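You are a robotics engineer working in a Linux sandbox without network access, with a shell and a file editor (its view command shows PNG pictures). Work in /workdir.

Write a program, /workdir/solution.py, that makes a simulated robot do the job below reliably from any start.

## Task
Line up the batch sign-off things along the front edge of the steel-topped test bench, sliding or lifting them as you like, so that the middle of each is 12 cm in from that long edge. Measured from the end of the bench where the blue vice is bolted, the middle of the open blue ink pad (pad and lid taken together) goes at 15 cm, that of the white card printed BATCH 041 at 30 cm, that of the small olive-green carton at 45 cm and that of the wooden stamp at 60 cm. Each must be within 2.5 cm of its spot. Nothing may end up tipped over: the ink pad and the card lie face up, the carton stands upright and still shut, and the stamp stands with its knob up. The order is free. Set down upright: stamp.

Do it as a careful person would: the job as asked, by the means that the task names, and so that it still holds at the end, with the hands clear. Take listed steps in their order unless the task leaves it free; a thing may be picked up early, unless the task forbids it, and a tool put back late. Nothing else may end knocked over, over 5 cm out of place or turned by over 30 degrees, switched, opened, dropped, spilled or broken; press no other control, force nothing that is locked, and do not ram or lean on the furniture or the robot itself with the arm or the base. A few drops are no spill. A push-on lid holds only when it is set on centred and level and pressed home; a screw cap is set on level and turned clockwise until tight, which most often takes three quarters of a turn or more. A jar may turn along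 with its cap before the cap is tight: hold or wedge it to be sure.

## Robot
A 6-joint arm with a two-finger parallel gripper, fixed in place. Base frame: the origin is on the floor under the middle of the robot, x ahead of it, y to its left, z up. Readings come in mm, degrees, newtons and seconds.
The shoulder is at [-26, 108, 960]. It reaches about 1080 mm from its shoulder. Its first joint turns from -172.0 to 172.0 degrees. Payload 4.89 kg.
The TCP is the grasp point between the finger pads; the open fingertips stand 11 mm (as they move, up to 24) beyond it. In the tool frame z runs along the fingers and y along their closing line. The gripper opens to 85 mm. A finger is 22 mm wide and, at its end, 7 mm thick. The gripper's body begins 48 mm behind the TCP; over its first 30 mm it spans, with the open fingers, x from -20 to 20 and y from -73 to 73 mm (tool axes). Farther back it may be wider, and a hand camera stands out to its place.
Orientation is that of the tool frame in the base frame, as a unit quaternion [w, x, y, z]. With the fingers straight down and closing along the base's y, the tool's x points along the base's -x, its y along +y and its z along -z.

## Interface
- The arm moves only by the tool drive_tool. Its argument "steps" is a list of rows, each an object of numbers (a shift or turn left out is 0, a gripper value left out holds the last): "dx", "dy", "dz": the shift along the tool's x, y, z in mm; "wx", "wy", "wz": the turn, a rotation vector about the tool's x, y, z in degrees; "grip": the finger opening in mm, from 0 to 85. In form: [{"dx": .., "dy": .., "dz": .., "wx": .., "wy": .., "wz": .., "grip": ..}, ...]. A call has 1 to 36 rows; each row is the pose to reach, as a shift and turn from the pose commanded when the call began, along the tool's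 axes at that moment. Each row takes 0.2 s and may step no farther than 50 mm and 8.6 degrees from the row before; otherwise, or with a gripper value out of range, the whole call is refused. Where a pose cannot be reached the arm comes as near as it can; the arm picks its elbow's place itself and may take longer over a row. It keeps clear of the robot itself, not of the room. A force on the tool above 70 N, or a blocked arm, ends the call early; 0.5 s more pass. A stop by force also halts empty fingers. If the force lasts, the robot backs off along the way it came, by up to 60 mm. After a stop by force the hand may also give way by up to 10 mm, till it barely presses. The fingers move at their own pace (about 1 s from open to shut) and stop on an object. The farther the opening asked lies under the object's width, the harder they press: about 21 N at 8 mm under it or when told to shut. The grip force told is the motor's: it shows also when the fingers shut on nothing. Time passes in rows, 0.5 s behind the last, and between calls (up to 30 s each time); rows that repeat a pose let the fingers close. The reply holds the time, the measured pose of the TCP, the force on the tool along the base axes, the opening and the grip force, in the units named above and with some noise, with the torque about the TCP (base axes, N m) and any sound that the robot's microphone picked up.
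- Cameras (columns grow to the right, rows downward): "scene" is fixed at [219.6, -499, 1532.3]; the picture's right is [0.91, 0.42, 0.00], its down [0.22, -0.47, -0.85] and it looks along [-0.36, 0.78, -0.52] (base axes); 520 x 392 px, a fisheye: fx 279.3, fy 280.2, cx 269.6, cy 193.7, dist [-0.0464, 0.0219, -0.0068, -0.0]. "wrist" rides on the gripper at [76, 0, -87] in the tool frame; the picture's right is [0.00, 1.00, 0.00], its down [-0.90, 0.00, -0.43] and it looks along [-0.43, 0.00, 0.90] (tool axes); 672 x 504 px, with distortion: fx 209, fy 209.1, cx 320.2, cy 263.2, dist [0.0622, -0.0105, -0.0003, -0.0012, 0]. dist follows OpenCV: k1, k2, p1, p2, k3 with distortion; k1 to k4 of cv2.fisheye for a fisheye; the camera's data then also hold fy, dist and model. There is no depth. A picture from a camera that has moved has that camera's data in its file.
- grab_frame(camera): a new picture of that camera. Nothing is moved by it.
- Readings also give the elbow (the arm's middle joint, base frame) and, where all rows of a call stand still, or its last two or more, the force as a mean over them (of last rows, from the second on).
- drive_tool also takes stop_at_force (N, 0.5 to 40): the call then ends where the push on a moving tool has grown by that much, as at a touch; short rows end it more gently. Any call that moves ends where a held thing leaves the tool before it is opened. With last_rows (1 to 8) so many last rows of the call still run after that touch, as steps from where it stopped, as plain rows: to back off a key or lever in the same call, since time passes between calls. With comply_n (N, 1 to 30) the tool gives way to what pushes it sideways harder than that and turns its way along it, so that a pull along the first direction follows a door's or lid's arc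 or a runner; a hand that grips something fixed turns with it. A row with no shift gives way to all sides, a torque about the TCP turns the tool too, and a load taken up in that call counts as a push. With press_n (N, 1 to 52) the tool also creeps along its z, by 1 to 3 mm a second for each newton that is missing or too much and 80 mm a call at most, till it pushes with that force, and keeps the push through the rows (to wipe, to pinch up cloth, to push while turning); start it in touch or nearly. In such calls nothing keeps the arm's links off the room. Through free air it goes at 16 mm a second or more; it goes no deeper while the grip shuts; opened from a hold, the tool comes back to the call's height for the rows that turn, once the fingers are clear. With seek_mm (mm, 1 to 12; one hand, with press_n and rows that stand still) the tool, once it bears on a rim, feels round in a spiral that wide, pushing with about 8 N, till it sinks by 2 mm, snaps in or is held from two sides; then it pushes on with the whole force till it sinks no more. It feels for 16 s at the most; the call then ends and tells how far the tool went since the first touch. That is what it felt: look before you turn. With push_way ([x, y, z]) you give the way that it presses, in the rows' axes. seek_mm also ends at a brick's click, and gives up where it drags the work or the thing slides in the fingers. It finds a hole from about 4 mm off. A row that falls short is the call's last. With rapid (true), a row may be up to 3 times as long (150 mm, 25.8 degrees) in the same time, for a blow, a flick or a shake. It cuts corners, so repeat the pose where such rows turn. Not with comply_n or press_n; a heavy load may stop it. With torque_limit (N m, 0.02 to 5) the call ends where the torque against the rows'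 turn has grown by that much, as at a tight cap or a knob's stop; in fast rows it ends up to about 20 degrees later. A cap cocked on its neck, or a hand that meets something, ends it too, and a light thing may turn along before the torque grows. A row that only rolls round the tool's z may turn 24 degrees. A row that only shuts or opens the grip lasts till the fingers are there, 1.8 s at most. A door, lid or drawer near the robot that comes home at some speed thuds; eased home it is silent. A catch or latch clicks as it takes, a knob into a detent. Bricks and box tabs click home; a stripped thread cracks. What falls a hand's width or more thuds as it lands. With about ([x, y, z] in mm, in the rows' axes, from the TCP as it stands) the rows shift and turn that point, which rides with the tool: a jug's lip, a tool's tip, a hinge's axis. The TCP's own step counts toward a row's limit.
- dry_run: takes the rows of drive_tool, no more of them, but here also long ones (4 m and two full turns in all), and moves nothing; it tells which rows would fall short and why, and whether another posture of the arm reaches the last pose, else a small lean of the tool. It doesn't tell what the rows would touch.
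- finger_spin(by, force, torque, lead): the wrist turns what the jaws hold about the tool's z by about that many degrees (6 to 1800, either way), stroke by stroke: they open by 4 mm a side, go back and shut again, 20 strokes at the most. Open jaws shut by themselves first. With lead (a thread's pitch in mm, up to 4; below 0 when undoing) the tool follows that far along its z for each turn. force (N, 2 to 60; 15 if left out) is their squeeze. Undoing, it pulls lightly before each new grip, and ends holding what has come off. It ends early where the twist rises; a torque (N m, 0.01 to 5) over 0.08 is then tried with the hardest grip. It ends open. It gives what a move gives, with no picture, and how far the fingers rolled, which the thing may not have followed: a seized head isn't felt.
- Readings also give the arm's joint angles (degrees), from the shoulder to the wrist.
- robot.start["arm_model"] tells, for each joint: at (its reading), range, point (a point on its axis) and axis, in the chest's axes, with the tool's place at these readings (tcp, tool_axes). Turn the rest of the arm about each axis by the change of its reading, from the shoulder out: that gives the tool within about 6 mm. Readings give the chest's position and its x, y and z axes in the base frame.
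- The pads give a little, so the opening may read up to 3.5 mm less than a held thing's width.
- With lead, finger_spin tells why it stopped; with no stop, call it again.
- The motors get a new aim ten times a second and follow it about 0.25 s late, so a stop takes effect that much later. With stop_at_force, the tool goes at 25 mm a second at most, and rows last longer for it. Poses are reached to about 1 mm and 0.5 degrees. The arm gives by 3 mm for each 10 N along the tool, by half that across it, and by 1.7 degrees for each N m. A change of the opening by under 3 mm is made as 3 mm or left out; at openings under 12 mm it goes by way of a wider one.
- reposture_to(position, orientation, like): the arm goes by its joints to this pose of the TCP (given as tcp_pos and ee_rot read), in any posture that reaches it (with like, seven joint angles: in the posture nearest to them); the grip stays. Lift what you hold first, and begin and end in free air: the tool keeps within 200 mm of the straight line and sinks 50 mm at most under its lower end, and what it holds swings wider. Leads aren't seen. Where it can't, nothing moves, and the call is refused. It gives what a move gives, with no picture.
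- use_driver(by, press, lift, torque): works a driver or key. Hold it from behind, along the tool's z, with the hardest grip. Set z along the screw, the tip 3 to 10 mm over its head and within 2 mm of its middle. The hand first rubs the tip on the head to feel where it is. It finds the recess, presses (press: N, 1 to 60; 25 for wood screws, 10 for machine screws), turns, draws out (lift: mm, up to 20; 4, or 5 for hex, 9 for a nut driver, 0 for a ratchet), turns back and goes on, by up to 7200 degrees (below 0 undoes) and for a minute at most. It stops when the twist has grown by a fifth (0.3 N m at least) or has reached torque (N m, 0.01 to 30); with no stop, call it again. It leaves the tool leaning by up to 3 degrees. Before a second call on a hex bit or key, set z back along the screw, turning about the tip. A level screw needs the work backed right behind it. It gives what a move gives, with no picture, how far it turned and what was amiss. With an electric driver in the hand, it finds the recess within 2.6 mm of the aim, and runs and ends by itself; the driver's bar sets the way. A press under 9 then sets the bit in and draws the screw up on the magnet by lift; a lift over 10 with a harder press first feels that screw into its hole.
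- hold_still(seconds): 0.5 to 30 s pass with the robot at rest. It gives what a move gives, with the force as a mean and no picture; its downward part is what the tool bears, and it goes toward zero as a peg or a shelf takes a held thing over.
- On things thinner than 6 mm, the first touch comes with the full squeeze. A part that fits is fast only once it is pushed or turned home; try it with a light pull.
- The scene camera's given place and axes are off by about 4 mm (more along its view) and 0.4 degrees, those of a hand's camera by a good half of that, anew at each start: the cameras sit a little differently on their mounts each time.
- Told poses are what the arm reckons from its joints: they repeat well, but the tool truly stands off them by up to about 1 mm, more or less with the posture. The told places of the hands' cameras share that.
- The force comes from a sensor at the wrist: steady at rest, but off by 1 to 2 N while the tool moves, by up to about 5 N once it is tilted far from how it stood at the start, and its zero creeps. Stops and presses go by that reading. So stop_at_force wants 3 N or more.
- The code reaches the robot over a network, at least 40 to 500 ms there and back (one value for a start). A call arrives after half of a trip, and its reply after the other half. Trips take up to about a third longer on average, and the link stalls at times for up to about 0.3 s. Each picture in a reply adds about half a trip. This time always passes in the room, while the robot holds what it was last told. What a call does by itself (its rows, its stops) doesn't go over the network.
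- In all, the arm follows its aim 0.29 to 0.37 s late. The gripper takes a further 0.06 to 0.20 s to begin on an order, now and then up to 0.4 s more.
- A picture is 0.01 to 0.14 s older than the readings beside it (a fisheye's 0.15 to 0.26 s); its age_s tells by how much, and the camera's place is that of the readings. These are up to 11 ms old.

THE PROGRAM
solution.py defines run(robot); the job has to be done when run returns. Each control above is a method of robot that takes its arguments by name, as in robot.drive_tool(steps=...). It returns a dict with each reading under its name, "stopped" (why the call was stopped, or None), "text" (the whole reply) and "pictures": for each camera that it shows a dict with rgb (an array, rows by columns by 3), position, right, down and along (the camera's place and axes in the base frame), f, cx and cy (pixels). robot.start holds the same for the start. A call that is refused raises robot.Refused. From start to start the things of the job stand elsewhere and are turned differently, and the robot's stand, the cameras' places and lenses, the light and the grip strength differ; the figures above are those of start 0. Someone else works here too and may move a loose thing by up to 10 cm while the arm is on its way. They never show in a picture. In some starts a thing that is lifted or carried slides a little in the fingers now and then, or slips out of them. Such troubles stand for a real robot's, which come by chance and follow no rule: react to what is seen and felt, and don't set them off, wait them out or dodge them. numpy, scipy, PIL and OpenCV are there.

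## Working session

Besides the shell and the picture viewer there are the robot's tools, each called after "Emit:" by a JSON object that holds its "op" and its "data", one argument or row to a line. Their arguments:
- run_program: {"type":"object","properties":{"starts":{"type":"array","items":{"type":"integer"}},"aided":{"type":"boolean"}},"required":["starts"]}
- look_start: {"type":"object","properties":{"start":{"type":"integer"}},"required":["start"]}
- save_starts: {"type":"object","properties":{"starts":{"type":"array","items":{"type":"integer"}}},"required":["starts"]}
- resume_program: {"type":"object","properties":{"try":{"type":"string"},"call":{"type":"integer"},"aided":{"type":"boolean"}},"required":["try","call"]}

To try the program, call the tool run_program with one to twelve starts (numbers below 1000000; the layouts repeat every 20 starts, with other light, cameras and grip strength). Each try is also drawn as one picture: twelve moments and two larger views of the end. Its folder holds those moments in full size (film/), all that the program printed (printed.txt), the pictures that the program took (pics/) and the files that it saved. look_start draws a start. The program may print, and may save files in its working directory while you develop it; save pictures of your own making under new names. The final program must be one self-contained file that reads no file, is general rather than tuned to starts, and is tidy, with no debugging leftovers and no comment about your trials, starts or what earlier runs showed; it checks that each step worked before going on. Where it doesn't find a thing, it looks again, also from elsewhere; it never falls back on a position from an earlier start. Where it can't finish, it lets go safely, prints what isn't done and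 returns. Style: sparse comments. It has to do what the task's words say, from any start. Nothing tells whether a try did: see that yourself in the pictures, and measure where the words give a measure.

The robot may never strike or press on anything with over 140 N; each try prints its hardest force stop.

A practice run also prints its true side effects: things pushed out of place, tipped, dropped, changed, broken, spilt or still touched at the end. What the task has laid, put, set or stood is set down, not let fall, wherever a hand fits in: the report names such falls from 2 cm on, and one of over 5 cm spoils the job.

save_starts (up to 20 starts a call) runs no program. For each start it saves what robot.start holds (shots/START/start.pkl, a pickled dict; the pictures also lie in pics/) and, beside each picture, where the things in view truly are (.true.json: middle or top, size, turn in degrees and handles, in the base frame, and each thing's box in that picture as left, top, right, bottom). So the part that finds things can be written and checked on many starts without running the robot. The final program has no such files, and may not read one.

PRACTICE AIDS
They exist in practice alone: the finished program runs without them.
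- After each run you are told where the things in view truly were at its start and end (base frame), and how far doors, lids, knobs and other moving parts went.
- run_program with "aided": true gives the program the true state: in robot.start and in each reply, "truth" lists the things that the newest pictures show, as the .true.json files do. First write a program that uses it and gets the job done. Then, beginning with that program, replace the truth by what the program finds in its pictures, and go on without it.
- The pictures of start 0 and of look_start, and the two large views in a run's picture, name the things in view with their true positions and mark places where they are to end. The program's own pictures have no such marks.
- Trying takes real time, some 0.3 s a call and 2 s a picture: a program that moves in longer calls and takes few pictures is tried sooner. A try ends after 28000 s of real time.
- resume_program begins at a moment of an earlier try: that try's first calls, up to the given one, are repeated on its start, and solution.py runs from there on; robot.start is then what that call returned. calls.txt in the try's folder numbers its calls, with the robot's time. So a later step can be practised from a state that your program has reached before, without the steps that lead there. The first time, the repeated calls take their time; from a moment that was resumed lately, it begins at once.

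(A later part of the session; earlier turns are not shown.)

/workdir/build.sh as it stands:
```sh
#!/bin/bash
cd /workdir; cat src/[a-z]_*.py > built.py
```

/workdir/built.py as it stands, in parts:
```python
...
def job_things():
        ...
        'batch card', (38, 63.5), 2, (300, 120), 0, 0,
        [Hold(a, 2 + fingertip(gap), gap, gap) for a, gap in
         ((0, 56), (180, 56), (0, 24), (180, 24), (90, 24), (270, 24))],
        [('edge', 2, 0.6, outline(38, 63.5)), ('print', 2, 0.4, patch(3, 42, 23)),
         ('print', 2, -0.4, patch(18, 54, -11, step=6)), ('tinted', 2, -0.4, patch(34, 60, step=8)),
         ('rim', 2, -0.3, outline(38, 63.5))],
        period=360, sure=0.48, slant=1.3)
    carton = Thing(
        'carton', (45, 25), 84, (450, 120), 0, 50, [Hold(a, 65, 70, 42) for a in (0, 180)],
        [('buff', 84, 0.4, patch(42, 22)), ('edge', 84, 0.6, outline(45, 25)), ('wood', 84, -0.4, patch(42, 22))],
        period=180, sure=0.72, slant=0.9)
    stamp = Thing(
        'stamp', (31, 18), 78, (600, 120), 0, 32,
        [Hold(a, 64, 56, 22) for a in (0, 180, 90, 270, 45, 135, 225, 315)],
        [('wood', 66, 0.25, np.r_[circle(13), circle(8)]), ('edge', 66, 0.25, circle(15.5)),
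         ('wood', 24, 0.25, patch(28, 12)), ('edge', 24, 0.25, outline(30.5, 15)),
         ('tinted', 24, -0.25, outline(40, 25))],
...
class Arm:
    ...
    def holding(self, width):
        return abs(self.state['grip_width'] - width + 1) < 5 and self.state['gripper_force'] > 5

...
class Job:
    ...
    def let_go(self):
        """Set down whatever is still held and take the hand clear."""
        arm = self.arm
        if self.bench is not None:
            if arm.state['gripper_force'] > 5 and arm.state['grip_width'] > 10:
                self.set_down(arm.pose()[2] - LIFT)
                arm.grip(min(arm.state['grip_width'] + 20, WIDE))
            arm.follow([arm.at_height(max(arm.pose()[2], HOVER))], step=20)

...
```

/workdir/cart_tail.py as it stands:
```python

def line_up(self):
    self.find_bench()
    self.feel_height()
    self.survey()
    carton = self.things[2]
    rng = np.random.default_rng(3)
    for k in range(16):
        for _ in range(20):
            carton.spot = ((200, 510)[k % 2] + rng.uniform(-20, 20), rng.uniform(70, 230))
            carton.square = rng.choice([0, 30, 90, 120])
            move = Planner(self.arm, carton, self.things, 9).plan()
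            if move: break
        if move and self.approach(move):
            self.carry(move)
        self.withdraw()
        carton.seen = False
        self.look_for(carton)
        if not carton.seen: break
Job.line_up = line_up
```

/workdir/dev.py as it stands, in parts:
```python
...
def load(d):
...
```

```bash
cd /workdir && awk '$1>=22 && $1<=71' runs/018_start26/states.txt | cut -c1-110 | awk '$1<=32 || ($1>=43 && $1<=51) || $1>=61'; grep -E "carton|take|set_d" runs/018_start26/dbg.txt | grep -v -E "survey|FINAL" | head -14 | cut -c1-150; grep -h "set_down dz" runs/018_*/dbg.txt | awk '{printf "%s/%s ", $5,$6}'; echo; grep -h "set_down dz" runs/0{06,07,08,12,13,14,15,16,17}_*/dbg.txt | awk '$6>40 && $6<55 {printf "%s/%s ", $5,$6}'
```

```text
22 59.1 7 [505.5  70.1 105.8] [0.4, 0.0, 0.6] 85.2 0.0  []
24 60.9 1 [505.5  70.1 106. ] [0.0, -0.2, 0.7] 70.0 0.0  []
25 62.5 4 [504.   72.3 106.4] [0.3, -0.6, 0.4] 70.0 0.1  []
26 65.7 11 [503.5  73.   63.5] [-0.1, -0.5, 0.9] 70.0 0.0  []
27 67.9 1 [503.5  73.   64. ] [-0.5, -0.3, 3.8] 48.0 32.0  []
28 70.0 6 [504.4  73.2  75.2] [0.0, -0.3, -0.3] 48.0 31.8  []
29 73.0 11 [512.7  87.7  75.8] [-0.5, -0.2, 0.0] 48.0 32.2  []
30 75.3 10 [512.5  88.   64.3] [0.1, 0.3, 0.9] 48.0 32.1 stopped in row 8: the force on the tool  []
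31 76.8 1 [512.6  87.9  64.3] [-0.1, 0.0, 0.7] 70.0 0.1  []
32 79.1 7 [512.5  87.4 128.3] [0.4, -0.3, -0.4] 70.0 0.0  []
43 99.9 4 [512.9  89.  106.8] [0.0, -0.6, 0.6] 70.0 0.1  []
44 103.0 11 [512.9  89.1  63.6] [0.3, -0.1, 0.4] 70.0 0.0  []
45 105.3 1 [513.   89.   64.1] [0.3, 0.3, 3.1] 48.0 26.7  []
46 107.3 6 [512.7  88.5  75.1] [0.3, 0.3, -0.7] 48.0 27.1  []
47 112.1 20 [509.7  68.   76.8] [-0.1, 0.2, 0.0] 48.0 27.5  []
48 114.3 10 [509.3  68.   66.9] [0.1, -0.2, 1.2] 48.0 26.9 stopped in row 7: the force on the tool  []
49 115.7 1 [509.3  68.   66.7] [-0.1, -0.3, 0.5] 70.0 0.1  []
50 117.9 7 [509.4  67.3 128.2] [0.2, -0.5, -0.4] 70.0 0.3  []
51 121.5 13 [509.5  98.2 166.2] [0.3, -0.2, -0.3] 70.0 0.1  []
61 137.4 1 [519.2  68.2 106. ] [-0.1, -0.2, 0.1] 70.0 0.1  []
62 139.1 4 [518.9  70.4 106.2] [-0.4, -0.2, 0.3] 70.0 0.0  []
63 142.2 11 [519.6  70.9  63.3] [-0.1, 0.1, 0.8] 70.0 0.1  []
64 144.5 1 [519.6  71.   63.8] [0.0, -0.4, 0.9] 48.4 26.8  []
65 146.6 6 [519.7  71.1  75.8] [0.3, 0.0, -0.6] 48.4 27.7  []
66 151.6 21 [528.5 223.6  75.8] [0.4, -0.7, -0.1] 48.0 27.4  []
67 153.6 10 [528.6 223.3  66.6] [0.5, -0.4, 0.7] 48.0 27.3 stopped in row 6: the force on the tool  []
68 155.1 1 [528.6 223.3  66.5] [0.0, -0.5, 0.3] 70.0 0.0  []
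69 157.4 7 [528.9 223.6 128.5] [0.1, 0.1, -0.4] 70.0 0.0  []
70 161.4 16 [524.9 262.5 198.7] [-0.2, 0.3, 0.2] 70.0 0.1  []
71 162.9 1 [524.9 262.5 198.8] [-0.3, 0.3, 0.0] 84.8 0.1  []
 23   59.1 approach True carton [500  79  30] e(-2,-0,-0)
 27   67.9 take True 65.6 48.0 32.0 [-0.5, -0.3, 3.8]
 28   70.0   TRUE carton [505.  74.  30.   0.   0.] -> [506.  74.  30.   1.  11.]
 29   73.0   TRUE carton [506.  74.  30.   1.  11.] -> [514.  88.   0.   0.  11.]
 30   75.3   TRUE carton [514.  88.   0.   0.  11.] -> [514.  88.   0.   0.   0.]
 30   75.3 set_down dz 0.3 48.0
 41   96.4 approach True carton [509  95   0] e(-1,1,-0)
 45  105.3 take True 65.7 48.0 26.7 [0.3, 0.3, 3.1]
 46  107.3   TRUE carton [513.  89.   0.   0.   0.] -> [513.  89.   0.   1.  11.]
 47  112.1   TRUE carton [513.  89.   0.   1.  11.] -> [510.  67. -60.   0.  10.]
 48  114.3   TRUE carton [510.  67. -60.   0.  10.] -> [510.  67. -60.   0.   0.]
 48  114.3 set_down dz 2.8 48.0
 49  115.7   TRUE carton [510.  67. -60.   0.   0.] -> [519.  72. -60.   0.   5.]
 50  117.9   TRUE carton [519.  72. -60.   0.   5.] -> [518.  71. -60.   0.   0.]
0.4/49.3 2.8/48.8 -0.1/48.8 3.1/48.8 0.0/48.8 2.4/48.8 1.8/48.8 0.3/48.8 2.2/48.8 0.3/48.8 0.4/48.8 0.4/48.8 -0.1/48.8 0.3/48.0 2.8/48.0 2.8/48.0 0.1/47.6 0.3/48.0 0.5/47.6 0.5/47.6 0.0/48.0 0.0/48.0 0.0/47.6 0.2/47.6 0.2/48.0 -0.1/48.8 2.9/48.8 1.9/48.8 -0.1/48.8 2.5/48.8 0.1/48.8 2.8/48.8 3.0/48.8 2.7/48.8 2.6/48.8 2.9/48.8 2.7/48.8 2.7/48.8 3.6/48.8 0.2/48.8 -0.2/49.2 
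0.2/49.6 0.1/50.0 0.2/49.6 0.1/49.7 0.2/49.5 -0.2/50.0 0.6/50.0 -0.1/49.5 0.5/50.1 0.4/49.6 0.5/49.6 -0.2/49.6 0.2/49.6 0.4/49.1 -0.6/49.3 0.4/48.7 0.0/48.8 0.3/48.8 0.1/48.1 0.2/49.3 0.4/47.5 0.5/49.2 0.4/47.6 0.0/48.1 0.0/48.1 0.1/48.8 0.5/48.8 0.1/48.4 0.4/49.3 0.1/48.8 0.1/48.8 0.5/49.2 0.2/47.2 0.3/48.8 0.2/48.0 0.0/47.6 -0.1/49.3 0.1/48.5 0.2/48.1 -0.1/48.1 0.3/48.3 0.1/48.7 2.4/48.8 0.5/48.8 0.0/48.8 0.3/48.0 0.3/49.2 0.2/48.8 0.5/48.0 0.3/48.8 0.1/48.8 0.3/49.1 0.4/48.4 0.1/49.0 
```

```bash
cd /workdir && python3 - <<'E'
import pickle, cv2, numpy as np
P=pickle.load(open('runs/018_start26/pics.pkl','rb'))
print([p[0] for p in P])
ims=[cv2.imdecode(p[4],1)[...,::-1] for p in P if p[0] in (53,60,72,74)]
E
ls runs/018_start26/film; sed -n 66,72p runs/018_start26/calls.txt | cut -c1-200
```

```text
[2, 4, 6, 8, 15, 17, 19, 21, 23, 35, 37, 39, 41, 54, 56, 58, 60, 72, 74, 76, 78, 80, 82, 84, 86, 88, 90, 92, 94, 96, 98, 100, 102, 104, 106, 108, 110, 112, 114, 116, 118, 120, 122]
00_0s.png
01_24s.png
02_40s.png
03_59s.png
04_79s.png
05_94s.png
06_112s.png
07_130s.png
08_155s.png
09_188s.png
10_210s.png
11_236s.png
66 151.6 s drive_tool
67 153.6 s drive_tool
68 155.1 s drive_tool
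69 157.4 s drive_tool
70 161.4 s drive_tool
71 162.9 s drive_tool
72 163.1 s grab_frame
```

```bash
cd /workdir && cat > t_rel.py <<'E'
import sys,glob,re
for d in sorted(sum((glob.glob(g) for g in sys.argv[1].split(',')),[])):
    L=open(d+'/dbg.txt').read().split('\n'); o=[]; F=''
    for i,l in enumerate(L):
        if 'take True' in l: F=l.split()[6]
        if 'set_down dz' in l and 44<float(l.split()[-1])<55:
            n=int(l.split()[0]); mv=[x for x in L[i+1:i+4] if 'TRUE carton' in x and int(x.split()[0])<=n+2]
            o.append('%s/%s/%s%s'%(l.split()[4],l.split()[5],F,'!!' if mv else ''))
        if 'held thing' in l or 'take False' in l: o.append('LEFT')
    if o and (len(sys.argv)>2 or any('!!' in x for x in o)): print(d[5:],*o)
E
python3 t_rel.py 'runs/00[678]_*,runs/01[2-8]_*'
sed -i 's/Hold(a, 65, 70, 42)/Hold(a, 65, 70, 46)/' src/b_things.py; sed -i "s/self.state\['gripper_force'\] > 5/self.state['gripper_force'] > 3/" src/d_arm.py; sed -i "s/arm.state\['gripper_force'\] > 5/arm.state['gripper_force'] > 3/" src/f_job.py; ./build.sh; cat built.py cart_tail.py debug_tail.py > solution.py
```

```text
016_start18 2.4/48.8/22.4!! 0.5/48.8/24.9
018_start21 0.4/49.3/30.9 2.8/48.8/27.7!! -0.1/48.8/27.9 3.1/48.8/25.2!! 0.0/48.8/24.8 2.4/48.8/25.2!! 1.8/48.8/28.7!! 0.3/48.8/24.7 2.2/48.8/28.1!! 0.3/48.8/27.8 0.4/48.8/27.6 0.4/48.8/24.4 -0.1/48.8/28.2!!
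018_start26 0.3/48.0/32.0 2.8/48.0/26.7!! 2.8/48.0/26.8!!
018_start9 -0.1/48.8/23.7 2.9/48.8/23.8!! 1.9/48.8/24.0!! -0.1/48.8/24.6 2.5/48.8/23.9!! 0.1/48.8/24.2 2.8/48.8/24.3!! 3.0/48.8/23.9!! 2.7/48.8/24.2!! 2.6/48.8/23.8!! 2.9/48.8/23.7!! 2.7/48.8/24.0!! 2.7/48.8/24.1!! 3.6/48.8/23.5!! 0.2/48.8/24.3 -0.2/49.2/24.1
```

Emit:
{"op": "run_program", "data": {
  "starts": [26,21,0],
  "aided": true
}}

```text
start 26: the program ran to its end; ended at 336 s after 162 calls; force stops 0; side effects: none; picture: runs/019_start26/film.png
truly, at the start (base frame, mm): ink pad middle [745.0, 231.0, 828.0], turned -110.0 degrees; front of the test bench top [919.0, 142.0, 820.0], turned -135.0 degrees; batch card middle [587.0, 481.0, 821.0], turned -115.0 degrees; small carton middle [635.0, 345.0, 861.0], turned -105.0 degrees; rubber stamp middle [855.0, 50.0, 859.0], turned -95.0 degrees
truly, at the end (base frame, mm): ink pad middle [745.0, 231.0, 828.0], turned -110.0 degrees; front of the test bench top [919.0, 142.0, 820.0], turned -135.0 degrees; batch card middle [587.0, 481.0, 821.0], turned -115.0 degrees; small carton middle [733.0, 422.0, 861.0], turned -44.0 degrees; rubber stamp middle [855.0, 50.0, 859.0], turned -95.0 degrees; small carton flap middle [732.0, 422.0, 904.0], turned to -0.0 degrees (shut 0.0, open 100.0); reject tray middle [810.0, 569.0, 840.0], turned -135.0 degrees; rejected valve middle [799.0, 566.0, 831.0], turned -37.0 degrees; passed valve middle [880.0, 504.0, 831.0], turned -53.0 degrees; pass tray middle [901.0, 477.0, 840.0], turned -135.0 degrees; passed valve middle [898.0, 483.0, 831.0], turned -47.0 degrees; rejected valve middle [787.0, 592.0, 831.0], turned -40.0 degrees; passed valve middle [921.0, 467.0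, 831.0], turned -46.0 degrees; dust cap middle [987.0, 396.0, 889.0], turned -135.0 degrees; bench scale tare button middle [724.0, 668.0, 839.0], slid to -0.0 (shut 0.0, open 2.0); capped sample valve middle [987.0, 396.0, 862.0], turned -135.0 degrees
truly, parts that move: small carton flap turns from 0 (shut) to 100 (open) degrees: -0 at the start, -0 to -0 on the way, -0 at the end; vice crank turns from 0 (shut) to 2520 (open) degrees: 0 at the start, 0 to 0 on the way, 0 at the end; bench scale tare button slides from 0 (shut) to 2 (open) mm: -0 at the start, -0 to -0 on the way, -0 at the end; vice jaw slides from 0 (shut) to 28 (open) mm: 0 at the start, 0 to 0 on the way, 0 at the end; top bench drawer slides from 0 (shut) to 380 (open) mm: 0 at the start, 0 to 0 on the way, 0 at the end; tally button slides from 0 (shut) to 4 (open) mm: -0 at the start, -0 to -0 on the way, -0 at the end; tally zero button slides from 0 (shut) to 4 (open) mm: -0 at the start, -0 to -0 on the way, -0 at the end; gauge lifting knob slides from 0 (shut) to 40 (open) mm: -0 at the start, -0 to -0 on the way, -0 at the end
Not done: the ink pad is 514 mm from its spot.
Not done: the batch card is 72 mm from its spot.
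The carton is in place, 1 mm from its spot.
Not done: the stamp is 283 mm from its spot.

start 21: the program ran to its end; ended at 551 s after 242 calls; force stops 0; side effects: none; picture: runs/019_start21/film.png
truly, at the start (base frame, mm): ink pad middle [756.0, 262.0, 828.0], turned -110.0 degrees; front of the test bench top [884.0, 106.0, 820.0], turned -135.0 degrees; batch card middle [588.0, 470.0, 821.0], turned -115.0 degrees; small carton middle [672.0, 375.0, 861.0], turned -105.0 degrees; rubber stamp middle [817.0, 84.0, 859.0], turned -95.0 degrees; small carton flap middle [672.0, 375.0, 904.0], turned to -0.0 degrees (shut 0.0, open 100.0)
truly, at the end (base frame, mm): ink pad middle [756.0, 262.0, 828.0], turned -110.0 degrees; front of the test bench top [884.0, 106.0, 820.0], turned -135.0 degrees; batch card middle [588.0, 470.0, 821.0], turned -115.0 degrees; small carton middle [654.0, 365.0, 861.0], turned 44.0 degrees; rubber stamp middle [817.0, 84.0, 859.0], turned -95.0 degrees; small carton flap middle [654.0, 365.0, 904.0], turned to -0.0 degrees (shut 0.0, open 100.0); reject tray middle [774.0, 534.0, 840.0], turned -135.0 degrees; rejected valve middle [764.0, 530.0, 831.0], turned -37.0 degrees; rejected valve middle [751.0, 556.0, 831.0], turned -40.0 degrees; passed valve middle [845.0, 469.0, 831.0], turned -53.0 degrees; pass tray middle [866.0, 442.0, 840.0], turned -135.0 degrees; passed valve middle [863.0, 448.0, 831.0], turned -47.0 degrees; passed valve middle [886.0, 432.0, 831.0], turned -46.0 degrees; bench scale tare button middle [689.0, 632.0, 839.0], slid to -0.0 (shut 0.0, open 2.0); dust cap middle [952.0, 361.0, 889.0], turned -135.0 degrees; capped sample valve middle [952.0, 361.0, 862.0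], turned -135.0 degrees
truly, parts that move: small carton flap turns from 0 (shut) to 100 (open) degrees: -0 at the start, -0 to -0 on the way, -0 at the end; vice crank turns from 0 (shut) to 2520 (open) degrees: 0 at the start, 0 to 0 on the way, 0 at the end; bench scale tare button slides from 0 (shut) to 2 (open) mm: -0 at the start, -0 to -0 on the way, -0 at the end; vice jaw slides from 0 (shut) to 28 (open) mm: 0 at the start, 0 to 0 on the way, 0 at the end; top bench drawer slides from 0 (shut) to 380 (open) mm: 0 at the start, 0 to 0 on the way, 0 at the end; tally button slides from 0 (shut) to 4 (open) mm: -0 at the start, -0 to -0 on the way, -0 at the end
Not done: the ink pad is 496 mm from its spot.
Not done: the batch card is 94 mm from its spot.
The carton is in place, 4 mm from its spot.
Not done: the stamp is 220 mm from its spot.

start 0: the program ran to its end; ended at 642 s after 283 calls; force stops 0; side effects: none; picture: runs/019_start0/film.png
truly, at the start (base frame, mm): ink pad middle [756.0, 262.0, 828.0], turned -110.0 degrees; front of the test bench top [884.0, 106.0, 820.0], turned -135.0 degrees; batch card middle [563.0, 535.0, 821.0], turned -115.0 degrees; small carton middle [667.0, 410.0, 861.0], turned -105.0 degrees; rubber stamp middle [795.0, 91.0, 859.0], turned -95.0 degrees; small carton flap middle [668.0, 411.0, 904.0], turned to -0.0 degrees (shut 0.0, open 100.0); vice crank middle [484.0, 753.0, 914.0], turned to 0.0 degrees (shut 0.0, open 2520.0)
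truly, at the end (base frame, mm): ink pad middle [756.0, 262.0, 828.0], turned -110.0 degrees; front of the test bench top [884.0, 106.0, 820.0], turned -135.0 degrees; batch card middle [563.0, 535.0, 821.0], turned -115.0 degrees; small carton middle [657.0, 338.0, 861.0], turned 135.0 degrees; rubber stamp middle [795.0, 91.0, 859.0], turned -95.0 degrees; small carton flap middle [657.0, 338.0, 904.0], turned to -0.0 degrees (shut 0.0, open 100.0); reject tray middle [774.0, 534.0, 840.0], turned -135.0 degrees; rejected valve middle [764.0, 530.0, 831.0], turned -37.0 degrees; pass tray middle [866.0, 442.0, 840.0], turned -135.0 degrees; passed valve middle [844.0, 469.0, 831.0], turned -53.0 degrees; passed valve middle [863.0, 448.0, 831.0], turned -47.0 degrees; rejected valve middle [751.0, 557.0, 831.0], turned -40.0 degrees; passed valve middle [885.0, 432.0, 831.0], turned -46.0 degrees; capped sample valve middle [952.0, 361.0, 862.0], turned -135.0 degrees; dust cap middle [986.0, 327.0, 889.0], turned -135.0 degrees; sample valve middle [983.0, 392.0, 862.0], turned -135.0 degrees
truly, parts that move: small carton flap turns from 0 (shut) to 100 (open) degrees: -0 at the start, -0 to -0 on the way, -0 at the end; vice crank turns from 0 (shut) to 2520 (open) degrees: 0 at the start, 0 to 0 on the way, 0 at the end; bench scale tare button slides from 0 (shut) to 2 (open) mm: -0 at the start, -0 to -0 on the way, -0 at the end; vice jaw slides from 0 (shut) to 28 (open) mm: 0 at the start, 0 to 0 on the way, 0 at the end; top bench drawer slides from 0 (shut) to 380 (open) mm: 0 at the start, 0 to 0 on the way, 0 at the end; tally button slides from 0 (shut) to 4 (open) mm: -0 at the start, -0 to -0 on the way, -0 at the end; tally zero button slides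 from 0 (shut) to 4 (open) mm: -0 at the start, -0 to -0 on the way, -0 at the end
Not done: the ink pad is 497 mm from its spot.
Not done: the batch card is 89 mm from its spot.
The carton is in place, 2 mm from its spot.
Not done: the stamp is 204 mm from its spot.
```

```bash
cd /workdir; python3 t_rel.py 'runs/019_*' all; ls runs | tail -5; wc -l src/*.py
```

```text
019_start0 -0.6/49.6/6.2 -0.4/49.6/7.8 -0.3/49.6/6.4 -0.5/49.6/6.4 -0.3/49.6/5.9 -0.4/49.6/6.5 -0.4/49.6/6.2 -0.6/49.6/6.3 -0.6/49.6/6.0 -0.1/49.6/7.2 -0.3/49.6/6.4 -0.8/49.6/5.9 -0.4/49.6/5.9 -0.5/49.6/6.7 -0.2/49.6/6.3 -0.6/49.6/6.8
019_start21 -0.1/49.5/12.1 0.1/49.3/11.5 1.8/49.3/12.5!! 3.0/49.3/11.5!! 0.2/49.3/11.6 3.2/49.3/12.5!! 2.7/49.3/11.7!! 11.2/49.3/11.3 2.7/49.3/11.8!! 0.2/49.3/12.1 5.6/49.3/11.5 0.1/49.3/12.1 -0.2/49.3/11.9
019_start26 0.1/49.2/12.9 3.0/49.2/14.3!! -2.2/49.2/14.2 0.2/49.2/14.5 2.5/49.2/14.2!! 0.3/49.2/14.2 3.0/49.2/13.7!! 0.0/49.6/12.0
018_start37
018_start9
019_start0
019_start21
019_start26
   63 src/a_head.py
  110 src/b_things.py
  221 src/c_vision.py
  103 src/d_arm.py
  215 src/e_plan.py
  410 src/f_job.py
 1122 total
```

```bash
cd /workdir; ./build.sh; cat built.py | sed -n 1,420p
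```

```text
"""Line up the ink pad, batch card, carton and stamp along the front edge of the test bench.

Bench frame: u runs along the front edge from the vice end, v inward, z up from the top (mm).
A pose is (u, v, heading in degrees); a thing's x axis is the hand's heading when it is held.
"""
from dataclasses import dataclass, field
from itertools import combinations, product

import cv2
import numpy as np
from scipy import fft, ndimage, optimize, sparse
from scipy.sparse.csgraph import dijkstra
from scipy.spatial.transform import Rotation

WIDE = 85             # the full opening of the fingers


class Trouble(Exception):
    """The job cannot be carried on."""


def unit(deg):
    return np.array([np.cos(np.radians(deg)), np.sin(np.radians(deg))])


def wrap(deg, period=360):
    return (deg + period / 2) % period - period / 2


def ramp(x, lo, hi):
    return np.clip((x - lo) / (hi - lo), 0, 1)


def posed(points, pose):
    """Plane points of a body at one pose (n, 2) or at many (..., n, 2)."""
    pose = np.asarray(pose, float)[..., None, :]
    c, s = np.cos(np.radians(pose[..., 2])), np.sin(np.radians(pose[..., 2]))
    x, y = points[:, 0], points[:, 1]
    return np.stack([pose[..., 0] + c * x - s * y, pose[..., 1] + s * x + c * y], -1)


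def patch(hx, hy, x=0, y=0, step=4):
    """Points that fill a rectangle of these half sizes."""
    xs, ys = (np.linspace(-h, h, int(2 * h / step) + 2) for h in (hx, hy))
    return np.stack(np.meshgrid(xs + x, ys + y), -1).reshape(-1, 2)


def outline(hx, hy, x=0, y=0, step=3):
    """Points round a rectangle, each with the direction of its normal."""
    xs, ys = (np.linspace(-h, h, int(2 * h / step) + 2) for h in (hx, hy))
    return np.array([(x + a, y + s * hy, 90) for a in xs for s in (-1, 1)]
                    + [(x + s * hx, y + b, 0) for b in ys for s in (-1, 1)])


def circle(radius):
    return np.array([(*radius * unit(a), a) for a in range(0, 360, 9)])


def fingertip(opening):
    """How far the fingertips stand beyond the TCP: they swing on 57 mm links."""
    return np.sqrt(57.15 ** 2 - (opening / 2 - 4.9) ** 2) - 31.6


GOOD, GOOD_ENOUGH = 9, 16    # mm from a thing's spot


@dataclass(frozen=True)
class Hold:
    """A way to take a thing: the hand's turn and place in the thing's frame, and its openings."""
    turn: float
    height: float
    opening: float
    closed: float
    side: float = 0

    def hand(self, poses):
        poses = np.asarray(poses, float)
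        at = posed(np.array([[0, self.side]]), poses)[..., 0, :]
        return np.concatenate([at, poses[..., 2:] + self.turn], -1)

    def held(self, hand):
        heading = hand[2] - self.turn
        return np.r_[hand[:2] - self.side * unit(heading + 90), heading]


@dataclass(eq=False)
class Block:
    """Something that takes up room on the bench."""
    name: str
    half: tuple       # half sizes of its footprint
    height: float
    pose: np.ndarray = field(default=None, kw_only=True)

    def distance(self, u, v):
        """Signed distance from its footprint."""
        du, dv = u - self.pose[0], v - self.pose[1]
        c, s = unit(self.pose[2])
        x, y = np.abs(c * du + s * dv) - self.half[0], np.abs(c * dv - s * du) - self.half[1]
        return np.hypot(x.clip(0), y.clip(0)) + np.maximum(x, y).clip(None, 0)


@dataclass(eq=False)
class Thing(Block):
    spot: tuple       # where its middle belongs
    square: float     # the heading it should have there
    width: float      # between the fingers; 0 for a thing that is slid
    holds: list
    looks: list       # (feature, height, weight, points) as seen from above
    period: int       # its looks repeat after this turn
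    sure: float       # least score of a sighting
    slant: float      # most slant (a tangent) at which a sighting counts
    fallen: bool = False
    twin: 'Thing' = None    # the same thing in another posture; only one of the two has a pose
    seen: bool = False
    tries: int = 0
    missed: list = field(default_factory=list)    # holds that failed

    def found(self):
        return self.seen or (self.twin is not None and self.twin.seen)

    def sighted(self, pose):
        self.pose, self.seen = pose, True
        if self.twin:
            self.twin.pose, self.twin.seen = None, False

    def off_spot(self):
        return np.hypot(*(self.pose[:2] - self.spot))

    def misplaced(self):
        if self.fallen:
            return self.off_spot() > 25 or abs(wrap(self.pose[2] - self.square, 180)) > 15
        return self.off_spot() > (GOOD if self.tries < 3 else GOOD_ENOUGH)


def job_things():
    # The pad is held across its tin, with one finger down inside the open lid.
    lid_rim = outline(53, 34, 0, -36)
    pad = Thing(
        'ink pad', (55, 72), 16, (150, 120), 90, 75, [Hold(a, 17.5, 85, 63, side=34) for a in (0, 180)],
        [('blue', 13, 0.45, patch(46, 27, 0, 35.5)), ('blue', 13, 0.3, outline(48, 29, 0, 35.5)),
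         ('blue', 13, -0.4, outline(52.5, 33.5, 0, 35.5)), ('rim', 7, 0.25, lid_rim[lid_rim[:, 1] < -8])],
        period=360, sure=0.65, slant=1.2)
    card = Thing(
        'batch card', (38, 63.5), 2, (300, 120), 0, 0,
        [Hold(a, 2 + fingertip(gap), gap, gap) for a, gap in
         ((0, 56), (180, 56), (0, 24), (180, 24), (90, 24), (270, 24))],
        [('edge', 2, 0.6, outline(38, 63.5)), ('print', 2, 0.4, patch(3, 42, 23)),
         ('print', 2, -0.4, patch(18, 54, -11, step=6)), ('tinted', 2, -0.4, patch(34, 60, step=8)),
         ('rim', 2, -0.3, outline(38, 63.5))],
        period=360, sure=0.48, slant=1.3)
    carton = Thing(
        'carton', (45, 25), 84, (450, 120), 0, 50, [Hold(a, 65, 70, 46) for a in (0, 180)],
        [('buff', 84, 0.4, patch(42, 22)), ('edge', 84, 0.6, outline(45, 25)), ('wood', 84, -0.4, patch(42, 22))],
        period=180, sure=0.72, slant=0.9)
    stamp = Thing(
        'stamp', (31, 18), 78, (600, 120), 0, 32,
        [Hold(a, 64, 56, 22) for a in (0, 180, 90, 270, 45, 135, 225, 315)],
        [('wood', 66, 0.25, np.r_[circle(13), circle(8)]), ('edge', 66, 0.25, circle(15.5)),
         ('wood', 24, 0.25, patch(28, 12)), ('edge', 24, 0.25, outline(30.5, 15)),
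         ('tinted', 24, -0.25, outline(40, 25))],
        period=180, sure=0.62, slant=0.7)
    # On its side, its y axis toward the knob. At its spot it lies across the arm's reach, ready to be stood up.
    knob, foot = circle(15.5), outline(29.5, 8.5, 0, -28.5)
    stamp.twin = Thing(
        'stamp', (31, 40), 32, (660, 95), 60, 32, [Hold(a, 28, 56, 22, side=23) for a in (90, 270)],
        [('wood', 22, 0.2, np.r_[circle(11), circle(6)] + (0, 23, 0)), ('wood', 20, 0.15, patch(3, 9, 0, -3)),
         ('edge', 16, 0.2, knob[knob[:, 1] > -6] + (0, 23, 0)), ('edge', 31, 0.25, outline(31, 9, 0, -28)),
         ('tinted', 28, 0.2, foot[foot[:, 1] < -22]),
         ('wood', 16, -1.0, np.r_[patch(6, 7, -21, -1), patch(6, 7, 21, -1)])],
        period=360, sure=0.66, slant=0.6, fallen=True, twin=stamp)
    return [pad, card, carton, stamp, stamp.twin]


PIXEL = 1.5


def hand_in_picture(opening):
    """The hand's outline in the wrist picture, in units of the focal length from the picture's centre."""
    inner, tip = opening / 243 - 0.05, 0.05 + opening / 1215
    half = np.array([(inner, 0.64), (inner, tip), (inner + 0.22, tip), (inner + 0.45, 0.33), (inner + 0.85, 0.45),
                     (1.8, 1.1), (1.8, 2)])
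    return np.r_[half, half[::-1] * (-1, 1)]


@dataclass
class Frame:
    """An upright frame: its origin and the heading of its first axis in the base frame."""
    origin: np.ndarray
    heading: float

    @property
    def axes(self):
        return Rotation.from_euler('z', self.heading, degrees=True).as_matrix()

    def to_base(self, p):
        return np.asarray(p, float) @ self.axes.T + self.origin

    def from_base(self, p):
        return (np.asarray(p, float) - self.origin) @ self.axes


class View:
    """A wrist picture that can be redrawn as a top view of any level plane."""

    def __init__(self, picture, opening=WIDE):
        self.position = np.array(picture['position'], float)
        self.axes = np.array([picture['right'], picture['down'], picture['along']], float)
        self.focal = np.array([picture['f'], picture.get('fy', picture['f'])], float)
        self.centre = np.array([picture['cx'], picture['cy']], float)
        self.dist = np.r_[picture.get('dist', []), np.zeros(5)][:5]
        self.rgb = cv2.GaussianBlur(np.asarray(picture['rgb'], np.float32), (0, 0), 0.6)
        self.clear = np.ones(self.rgb.shape[:2], np.uint8)
        cv2.fillPoly(self.clear, [np.int32(hand_in_picture(opening) * self.focal + self.centre)], 0)

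    def top_view(self, frame, us, vs, z=0):
        """Colours at the grid us by vs (rows follow v), and where they are seen."""
        u, v = np.meshgrid(us, vs)
        q = (frame.to_base(np.stack([u, v, np.full(u.shape, z)], -1)) - self.position) @ self.axes.T
        depth = np.maximum(q[..., 2], 1)
        x, y = q[..., 0] / depth, q[..., 1] / depth
        r2 = np.minimum(x * x + y * y, 4.5)
        k1, k2, p1, p2, k3 = self.dist
        gain = 1 + r2 * (k1 + r2 * (k2 + r2 * k3))
        bent = np.stack([x * gain + 2 * p1 * x * y + p2 * (r2 + 2 * x * x),
                         y * gain + 2 * p2 * x * y + p1 * (r2 + 2 * y * y)], -1)
        at = np.clip(bent * self.focal + self.centre, -9, 9999).astype(np.float32)
        seen = (cv2.remap(self.clear, at, None, cv2.INTER_NEAREST) > 0) & (r2 < 4.5)
        return cv2.remap(self.rgb, at, None, cv2.INTER_LINEAR, borderMode=cv2.BORDER_REPLICATE), seen


def gradient(image, sigma):
    smooth = cv2.GaussianBlur(image, (0, 0), sigma)
    return (cv2.Sobel(smooth, cv2.CV_32F, 1, 0) + 1j * cv2.Sobel(smooth, cv2.CV_32F, 0, 1)) / 8


def find_rim(view, frame, normals, keep=None):
    """The strongest straight border of a bright top in the frame's plane, among these inward normals.

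    Returns the normal's heading, the line's offset along it and the line's length, or None.
    """
    step = 3
    eye = frame.from_base(view.position)
    us, vs = (c + np.arange(-600, 600, step) for c in eye[:2])
    rgb, seen = view.top_view(frame, us, vs)
    grey = rgb.mean(-1)
    slope = gradient(np.log(grey + 20), 1.2)
    rows, cols = np.nonzero(ndimage.binary_erosion(seen, iterations=4) & (np.abs(slope) > 0.04))
    points = np.stack([us[cols], vs[rows]], -1)
    facing = np.degrees(np.angle(slope[rows, cols]))
    weight = np.abs(slope[rows, cols]) * grey[rows, cols]
    if keep is not None:
        weight = weight * keep(points)
    best, line = 0, None
    for normal in normals:
        near = np.abs(wrap(facing - normal)) < 15
        offset = points[near] @ unit(normal)
        votes, bins = np.histogram(offset, np.arange(-2000, 2000, step), weights=weight[near])
        votes = ndimage.gaussian_filter1d(votes, 1)
        if votes.max() > best:
            best, line = votes.max(), (normal, bins[votes.argmax()] + step / 2)
    if line is None:
        return None
    normal, offset = line
    for _ in range(3):
        on = (np.abs(points @ unit(normal) - offset) < 7) & (np.abs(wrap(facing - normal)) < 25) & (weight > 0)
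        if on.sum() < 30:
            return None
        middle = np.average(points[on], 0, weight[on] ** 2)
        across = np.linalg.eigh(np.cov(points[on].T, aweights=weight[on] ** 2))[1][:, 0]
        normal += wrap(np.degrees(np.arctan2(across[1], across[0])) - normal, 180)
        offset = middle @ unit(normal)
    return normal, offset, 6 * len(np.unique(points[on] @ unit(normal + 90) // 6))


def sideways_error(views, tcp):
    """How far to its right the camera draws things, from the symmetry of the open fingers."""
    view = views[-1]
    grey = np.max([v.rgb.mean(-1) for v in views], 0)
    top, bottom = (view.centre[1] + view.focal[1] * np.array([0.2, 0.4])).astype(int)
    slope = gradient(np.log(grey + 10), 1).real[top:bottom].mean(0)
    right, _, depth = view.axes @ (tcp - view.position)
    shifts, reach = np.arange(-0.05, 0.05, 0.0005)[:, None], np.arange(0.3, 0.42, 0.002)
    faces = [np.interp(view.centre[0] + view.focal[0] * (right / depth + shifts + side * reach),
                       np.arange(len(slope)), np.maximum(-side * slope, 0)) for side in (-1, 1)]
    return 1.2 * depth * shifts[(faces[0] * faces[1]).sum(1).argmax(), 0]


def shows_vice(view, bench):
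    """Whether a large blue thing stands at this end, with the top ending beside it."""
    us, vs = np.arange(-110, 300, 5), np.arange(20, 520, 5)
    rgb, seen = view.top_view(bench, us, vs)
    steel = steel_colour(view, bench)
    beyond = seen & np.outer(vs < 200, us < -10)
    if steel is None or beyond.sum() < 50 or np.median(rgb[beyond].mean(1)) > 0.7 * steel.mean():
        return False
    log = np.log((cv2.blur(rgb, (3, 3)) + 4) / (steel + 4))
    return 25 * (seen & (log[..., 2] - log[..., 0] > 0.22) & np.outer(vs > 200, us > 0)).sum() > 2500


def steel_colour(view, bench):
    u = bench.from_base(view.position)[0]
    rgb, seen = view.top_view(bench, np.arange(max(u - 350, 10), u + 350, 5), np.arange(10, 280, 5))
    rgb = rgb[seen]
    if len(rgb) < 100:
        return None
    rgb = rgb[rgb.max(1) <= np.percentile(rgb.max(1), 70)]
    grey = rgb.mean(1)
    rgb = rgb[grey >= np.median(grey)]
    return np.median(rgb / rgb[:, 1:2], 0) * np.median(rgb[:, 1])


def features(rgb, seen, steel):
    """Feature maps of a top view; colours are taken relative to the bare steel."""
    log = np.log((rgb + 4) / (steel + 4)).astype(np.float32)
    light = log.mean(-1)
    coloured = ramp(rgb.min(-1), 235, 205) * ramp(light, -2.0, -1.5)
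    red, blue = (cv2.GaussianBlur((log[..., i] - log[..., 1]) * coloured, (0, 0), 0.7) for i in (0, 2))
    slopes = [gradient(light, 0.7), gradient(blue, 0.7), gradient(red, 0.7)]
    power = sum(np.abs(s) ** 2 for s in slopes)
    hollow = cv2.morphologyEx(light, cv2.MORPH_BLACKHAT, np.ones((7, 7), np.uint8))
    paper = ramp(light + hollow, -0.9, -0.4)
    maps = {
        'blue': ramp(blue - red, 0.15, 0.5),
        'buff': ramp(-blue, 0.1, 0.19) * ramp(red, -0.1, -0.04),
        'wood': ramp(red - blue, 0.3, 0.45) * ramp(red, 0.03, 0.1) * ramp(red, 0.6, 0.45),
        'tinted': ramp(np.hypot(red, blue), 0.14, 0.24),
        'rim': ramp(hollow, 0.05, 0.35),
        'print': ramp(cv2.GaussianBlur(np.minimum(hollow, 0.4) * paper, (0, 0), 1.5), 0.04, 0.13),
        'edge': sum(s ** 2 for s in slopes) / (power + 0.025 ** 2),
    }
    return {name: m * seen for name, m in maps.items()} | {'seen': seen.astype(np.float32)}


def term_weights(feature, weight, points, heading):
    each = np.full(len(points), weight / len(points))
    return each * np.exp(-2j * np.radians(points[:, 2] + heading)) if feature == 'edge' else each


def rough_matches(thing, maps, us, vs, allowed, count=3):
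    """The best poses on a coarse grid, by correlating the thing's looks with the maps."""
    step = 2 * PIXEL
    size = allowed[::2, ::2].shape
    shape = [fft.next_fast_len(n + 32) for n in size]
    spectra = {(f, z): fft.fft2(ndimage.gaussian_filter(maps[z][f], 1.2)[::2, ::2].astype(np.complex64), shape)
               for f, z, _, _ in thing.looks}
    best, turn = np.full(size, -1.0), np.zeros(size)
    for heading in range(0, thing.period, 5):
        kernels = {key: np.zeros(shape, np.complex64) for key in spectra}
        for f, z, weight, points in thing.looks:
            col, row = -np.rint(posed(points, (0, 0, heading)) / step).astype(int).T
            np.add.at(kernels[f, z], (row, col), term_weights(f, weight, points, heading))
        score = fft.ifft2(sum(spectra[k] * fft.fft2(kernels[k]) for k in spectra)).real[:size[0], :size[1]]
        turn[score > best] = heading
        best = np.maximum(best, score)
    peaks = np.argwhere((best == ndimage.maximum_filter(best, 7)) & allowed[::2, ::2] & (best > thing.sure / 2))
    peaks = sorted(peaks, key=lambda p: -best[tuple(p)])[:count]
    return [np.array([us[2 * c], vs[2 * r], turn[r, c]]) for r, c in peaks]


def match(thing, view, bench, steel, window, taller=(), close=False):
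    """The thing's best (score, pose) with its middle in the window (u0, u1, v0, v1), not under a taller thing.

    From close up, the fingers may hide much of it.
    """
    margin = np.hypot(*thing.half) + 12
    us = np.arange(window[0] - margin, window[1] + margin, PIXEL)
    vs = np.arange(window[2] - margin, window[3] + margin, PIXEL)
    maps = {z: features(*view.top_view(bench, us, vs, z), steel) for z in {term[1] for term in thing.looks}}
    allowed = np.outer((vs >= window[2]) & (vs <= window[3]), (us >= window[0]) & (us <= window[1]))
    for other in taller:
        allowed &= other.distance(us, vs[:, None]) > 0

    def sample(feature, z, points, pose):
        col, row = ((posed(points, pose) - (us[0], vs[0])) / PIXEL).T
        return ndimage.map_coordinates(maps[z][feature], [row, col], order=1)

    def terms(pose):
        return np.array([(sample(f, z, points, pose) @ term_weights(f, weight, points, pose[2])).real
                         for f, z, weight, points in thing.looks])

    weights = np.array([term[2] for term in thing.looks])
    found = [(0.0, None)]
    for start in rough_matches(thing, maps, us, vs, allowed):
        simplex = start + np.r_[np.zeros((1, 3)), 2.5 * np.eye(3)]
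        fit = optimize.minimize(lambda p: -terms(p).sum(), start, method='Nelder-Mead',
                                options={'initial_simplex': simplex, 'xatol': 0.1, 'fatol': 1e-3})
        shown = np.array([sample('seen', z, points, fit.x).mean() for _, z, _, points in thing.looks])
        if shown.min() > (0.35 if close else 0.75):
            values = terms(fit.x) / (shown if close else 1)
            if (values / weights)[weights > 0].min() > 0.3:
                found.append((values.sum(), fit.x))
    return max(found, key=lambda f: f[0])


FINGERS_DOWN = Rotation.from_matrix(np.diag([-1.0, 1, -1]))


class Arm:
    """Moves the hand through poses (u, v, z, heading, roll, pitch) in a chosen upright frame."""

    def __init__(self, robot):
        self.robot = robot
        self.state = robot.start
        self.frame = Frame(np.zeros(3), 0)
        model = robot.start['arm_model']
        points, axes = np.array(model['point']), np.array(model['axis'])
        self.pivot = np.array(robot.start['chest position']) + points[0]
        self.offset = abs((points[6] - points[0]) @ axes[1])
        self.links = sum(np.linalg.norm(np.cross(points[b] - points[a], axes[1])) for a, b in ((1, 3), (3, 4)))
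        self.wrist = np.linalg.norm(np.cross(points[6] - points[5], axes[6]))
        self.tool = np.linalg.norm(np.cross(np.array(model['tcp']) - points[5], axes[5]))

    def polar(self, uv):
        """Distance and heading from the arm's first axis."""
        d = np.asarray(uv)[..., :2] - self.frame.from_base(self.pivot)[:2]
        heading = np.degrees(np.arctan2(d[..., 1], d[..., 0]))
        return np.hypot(d[..., 0], d[..., 1]), wrap(heading + self.frame.heading) - self.frame.heading

    def reach(self, z, lean=0):
        """The farthest distance at this height, with the fingers leaning outward by so much."""
```

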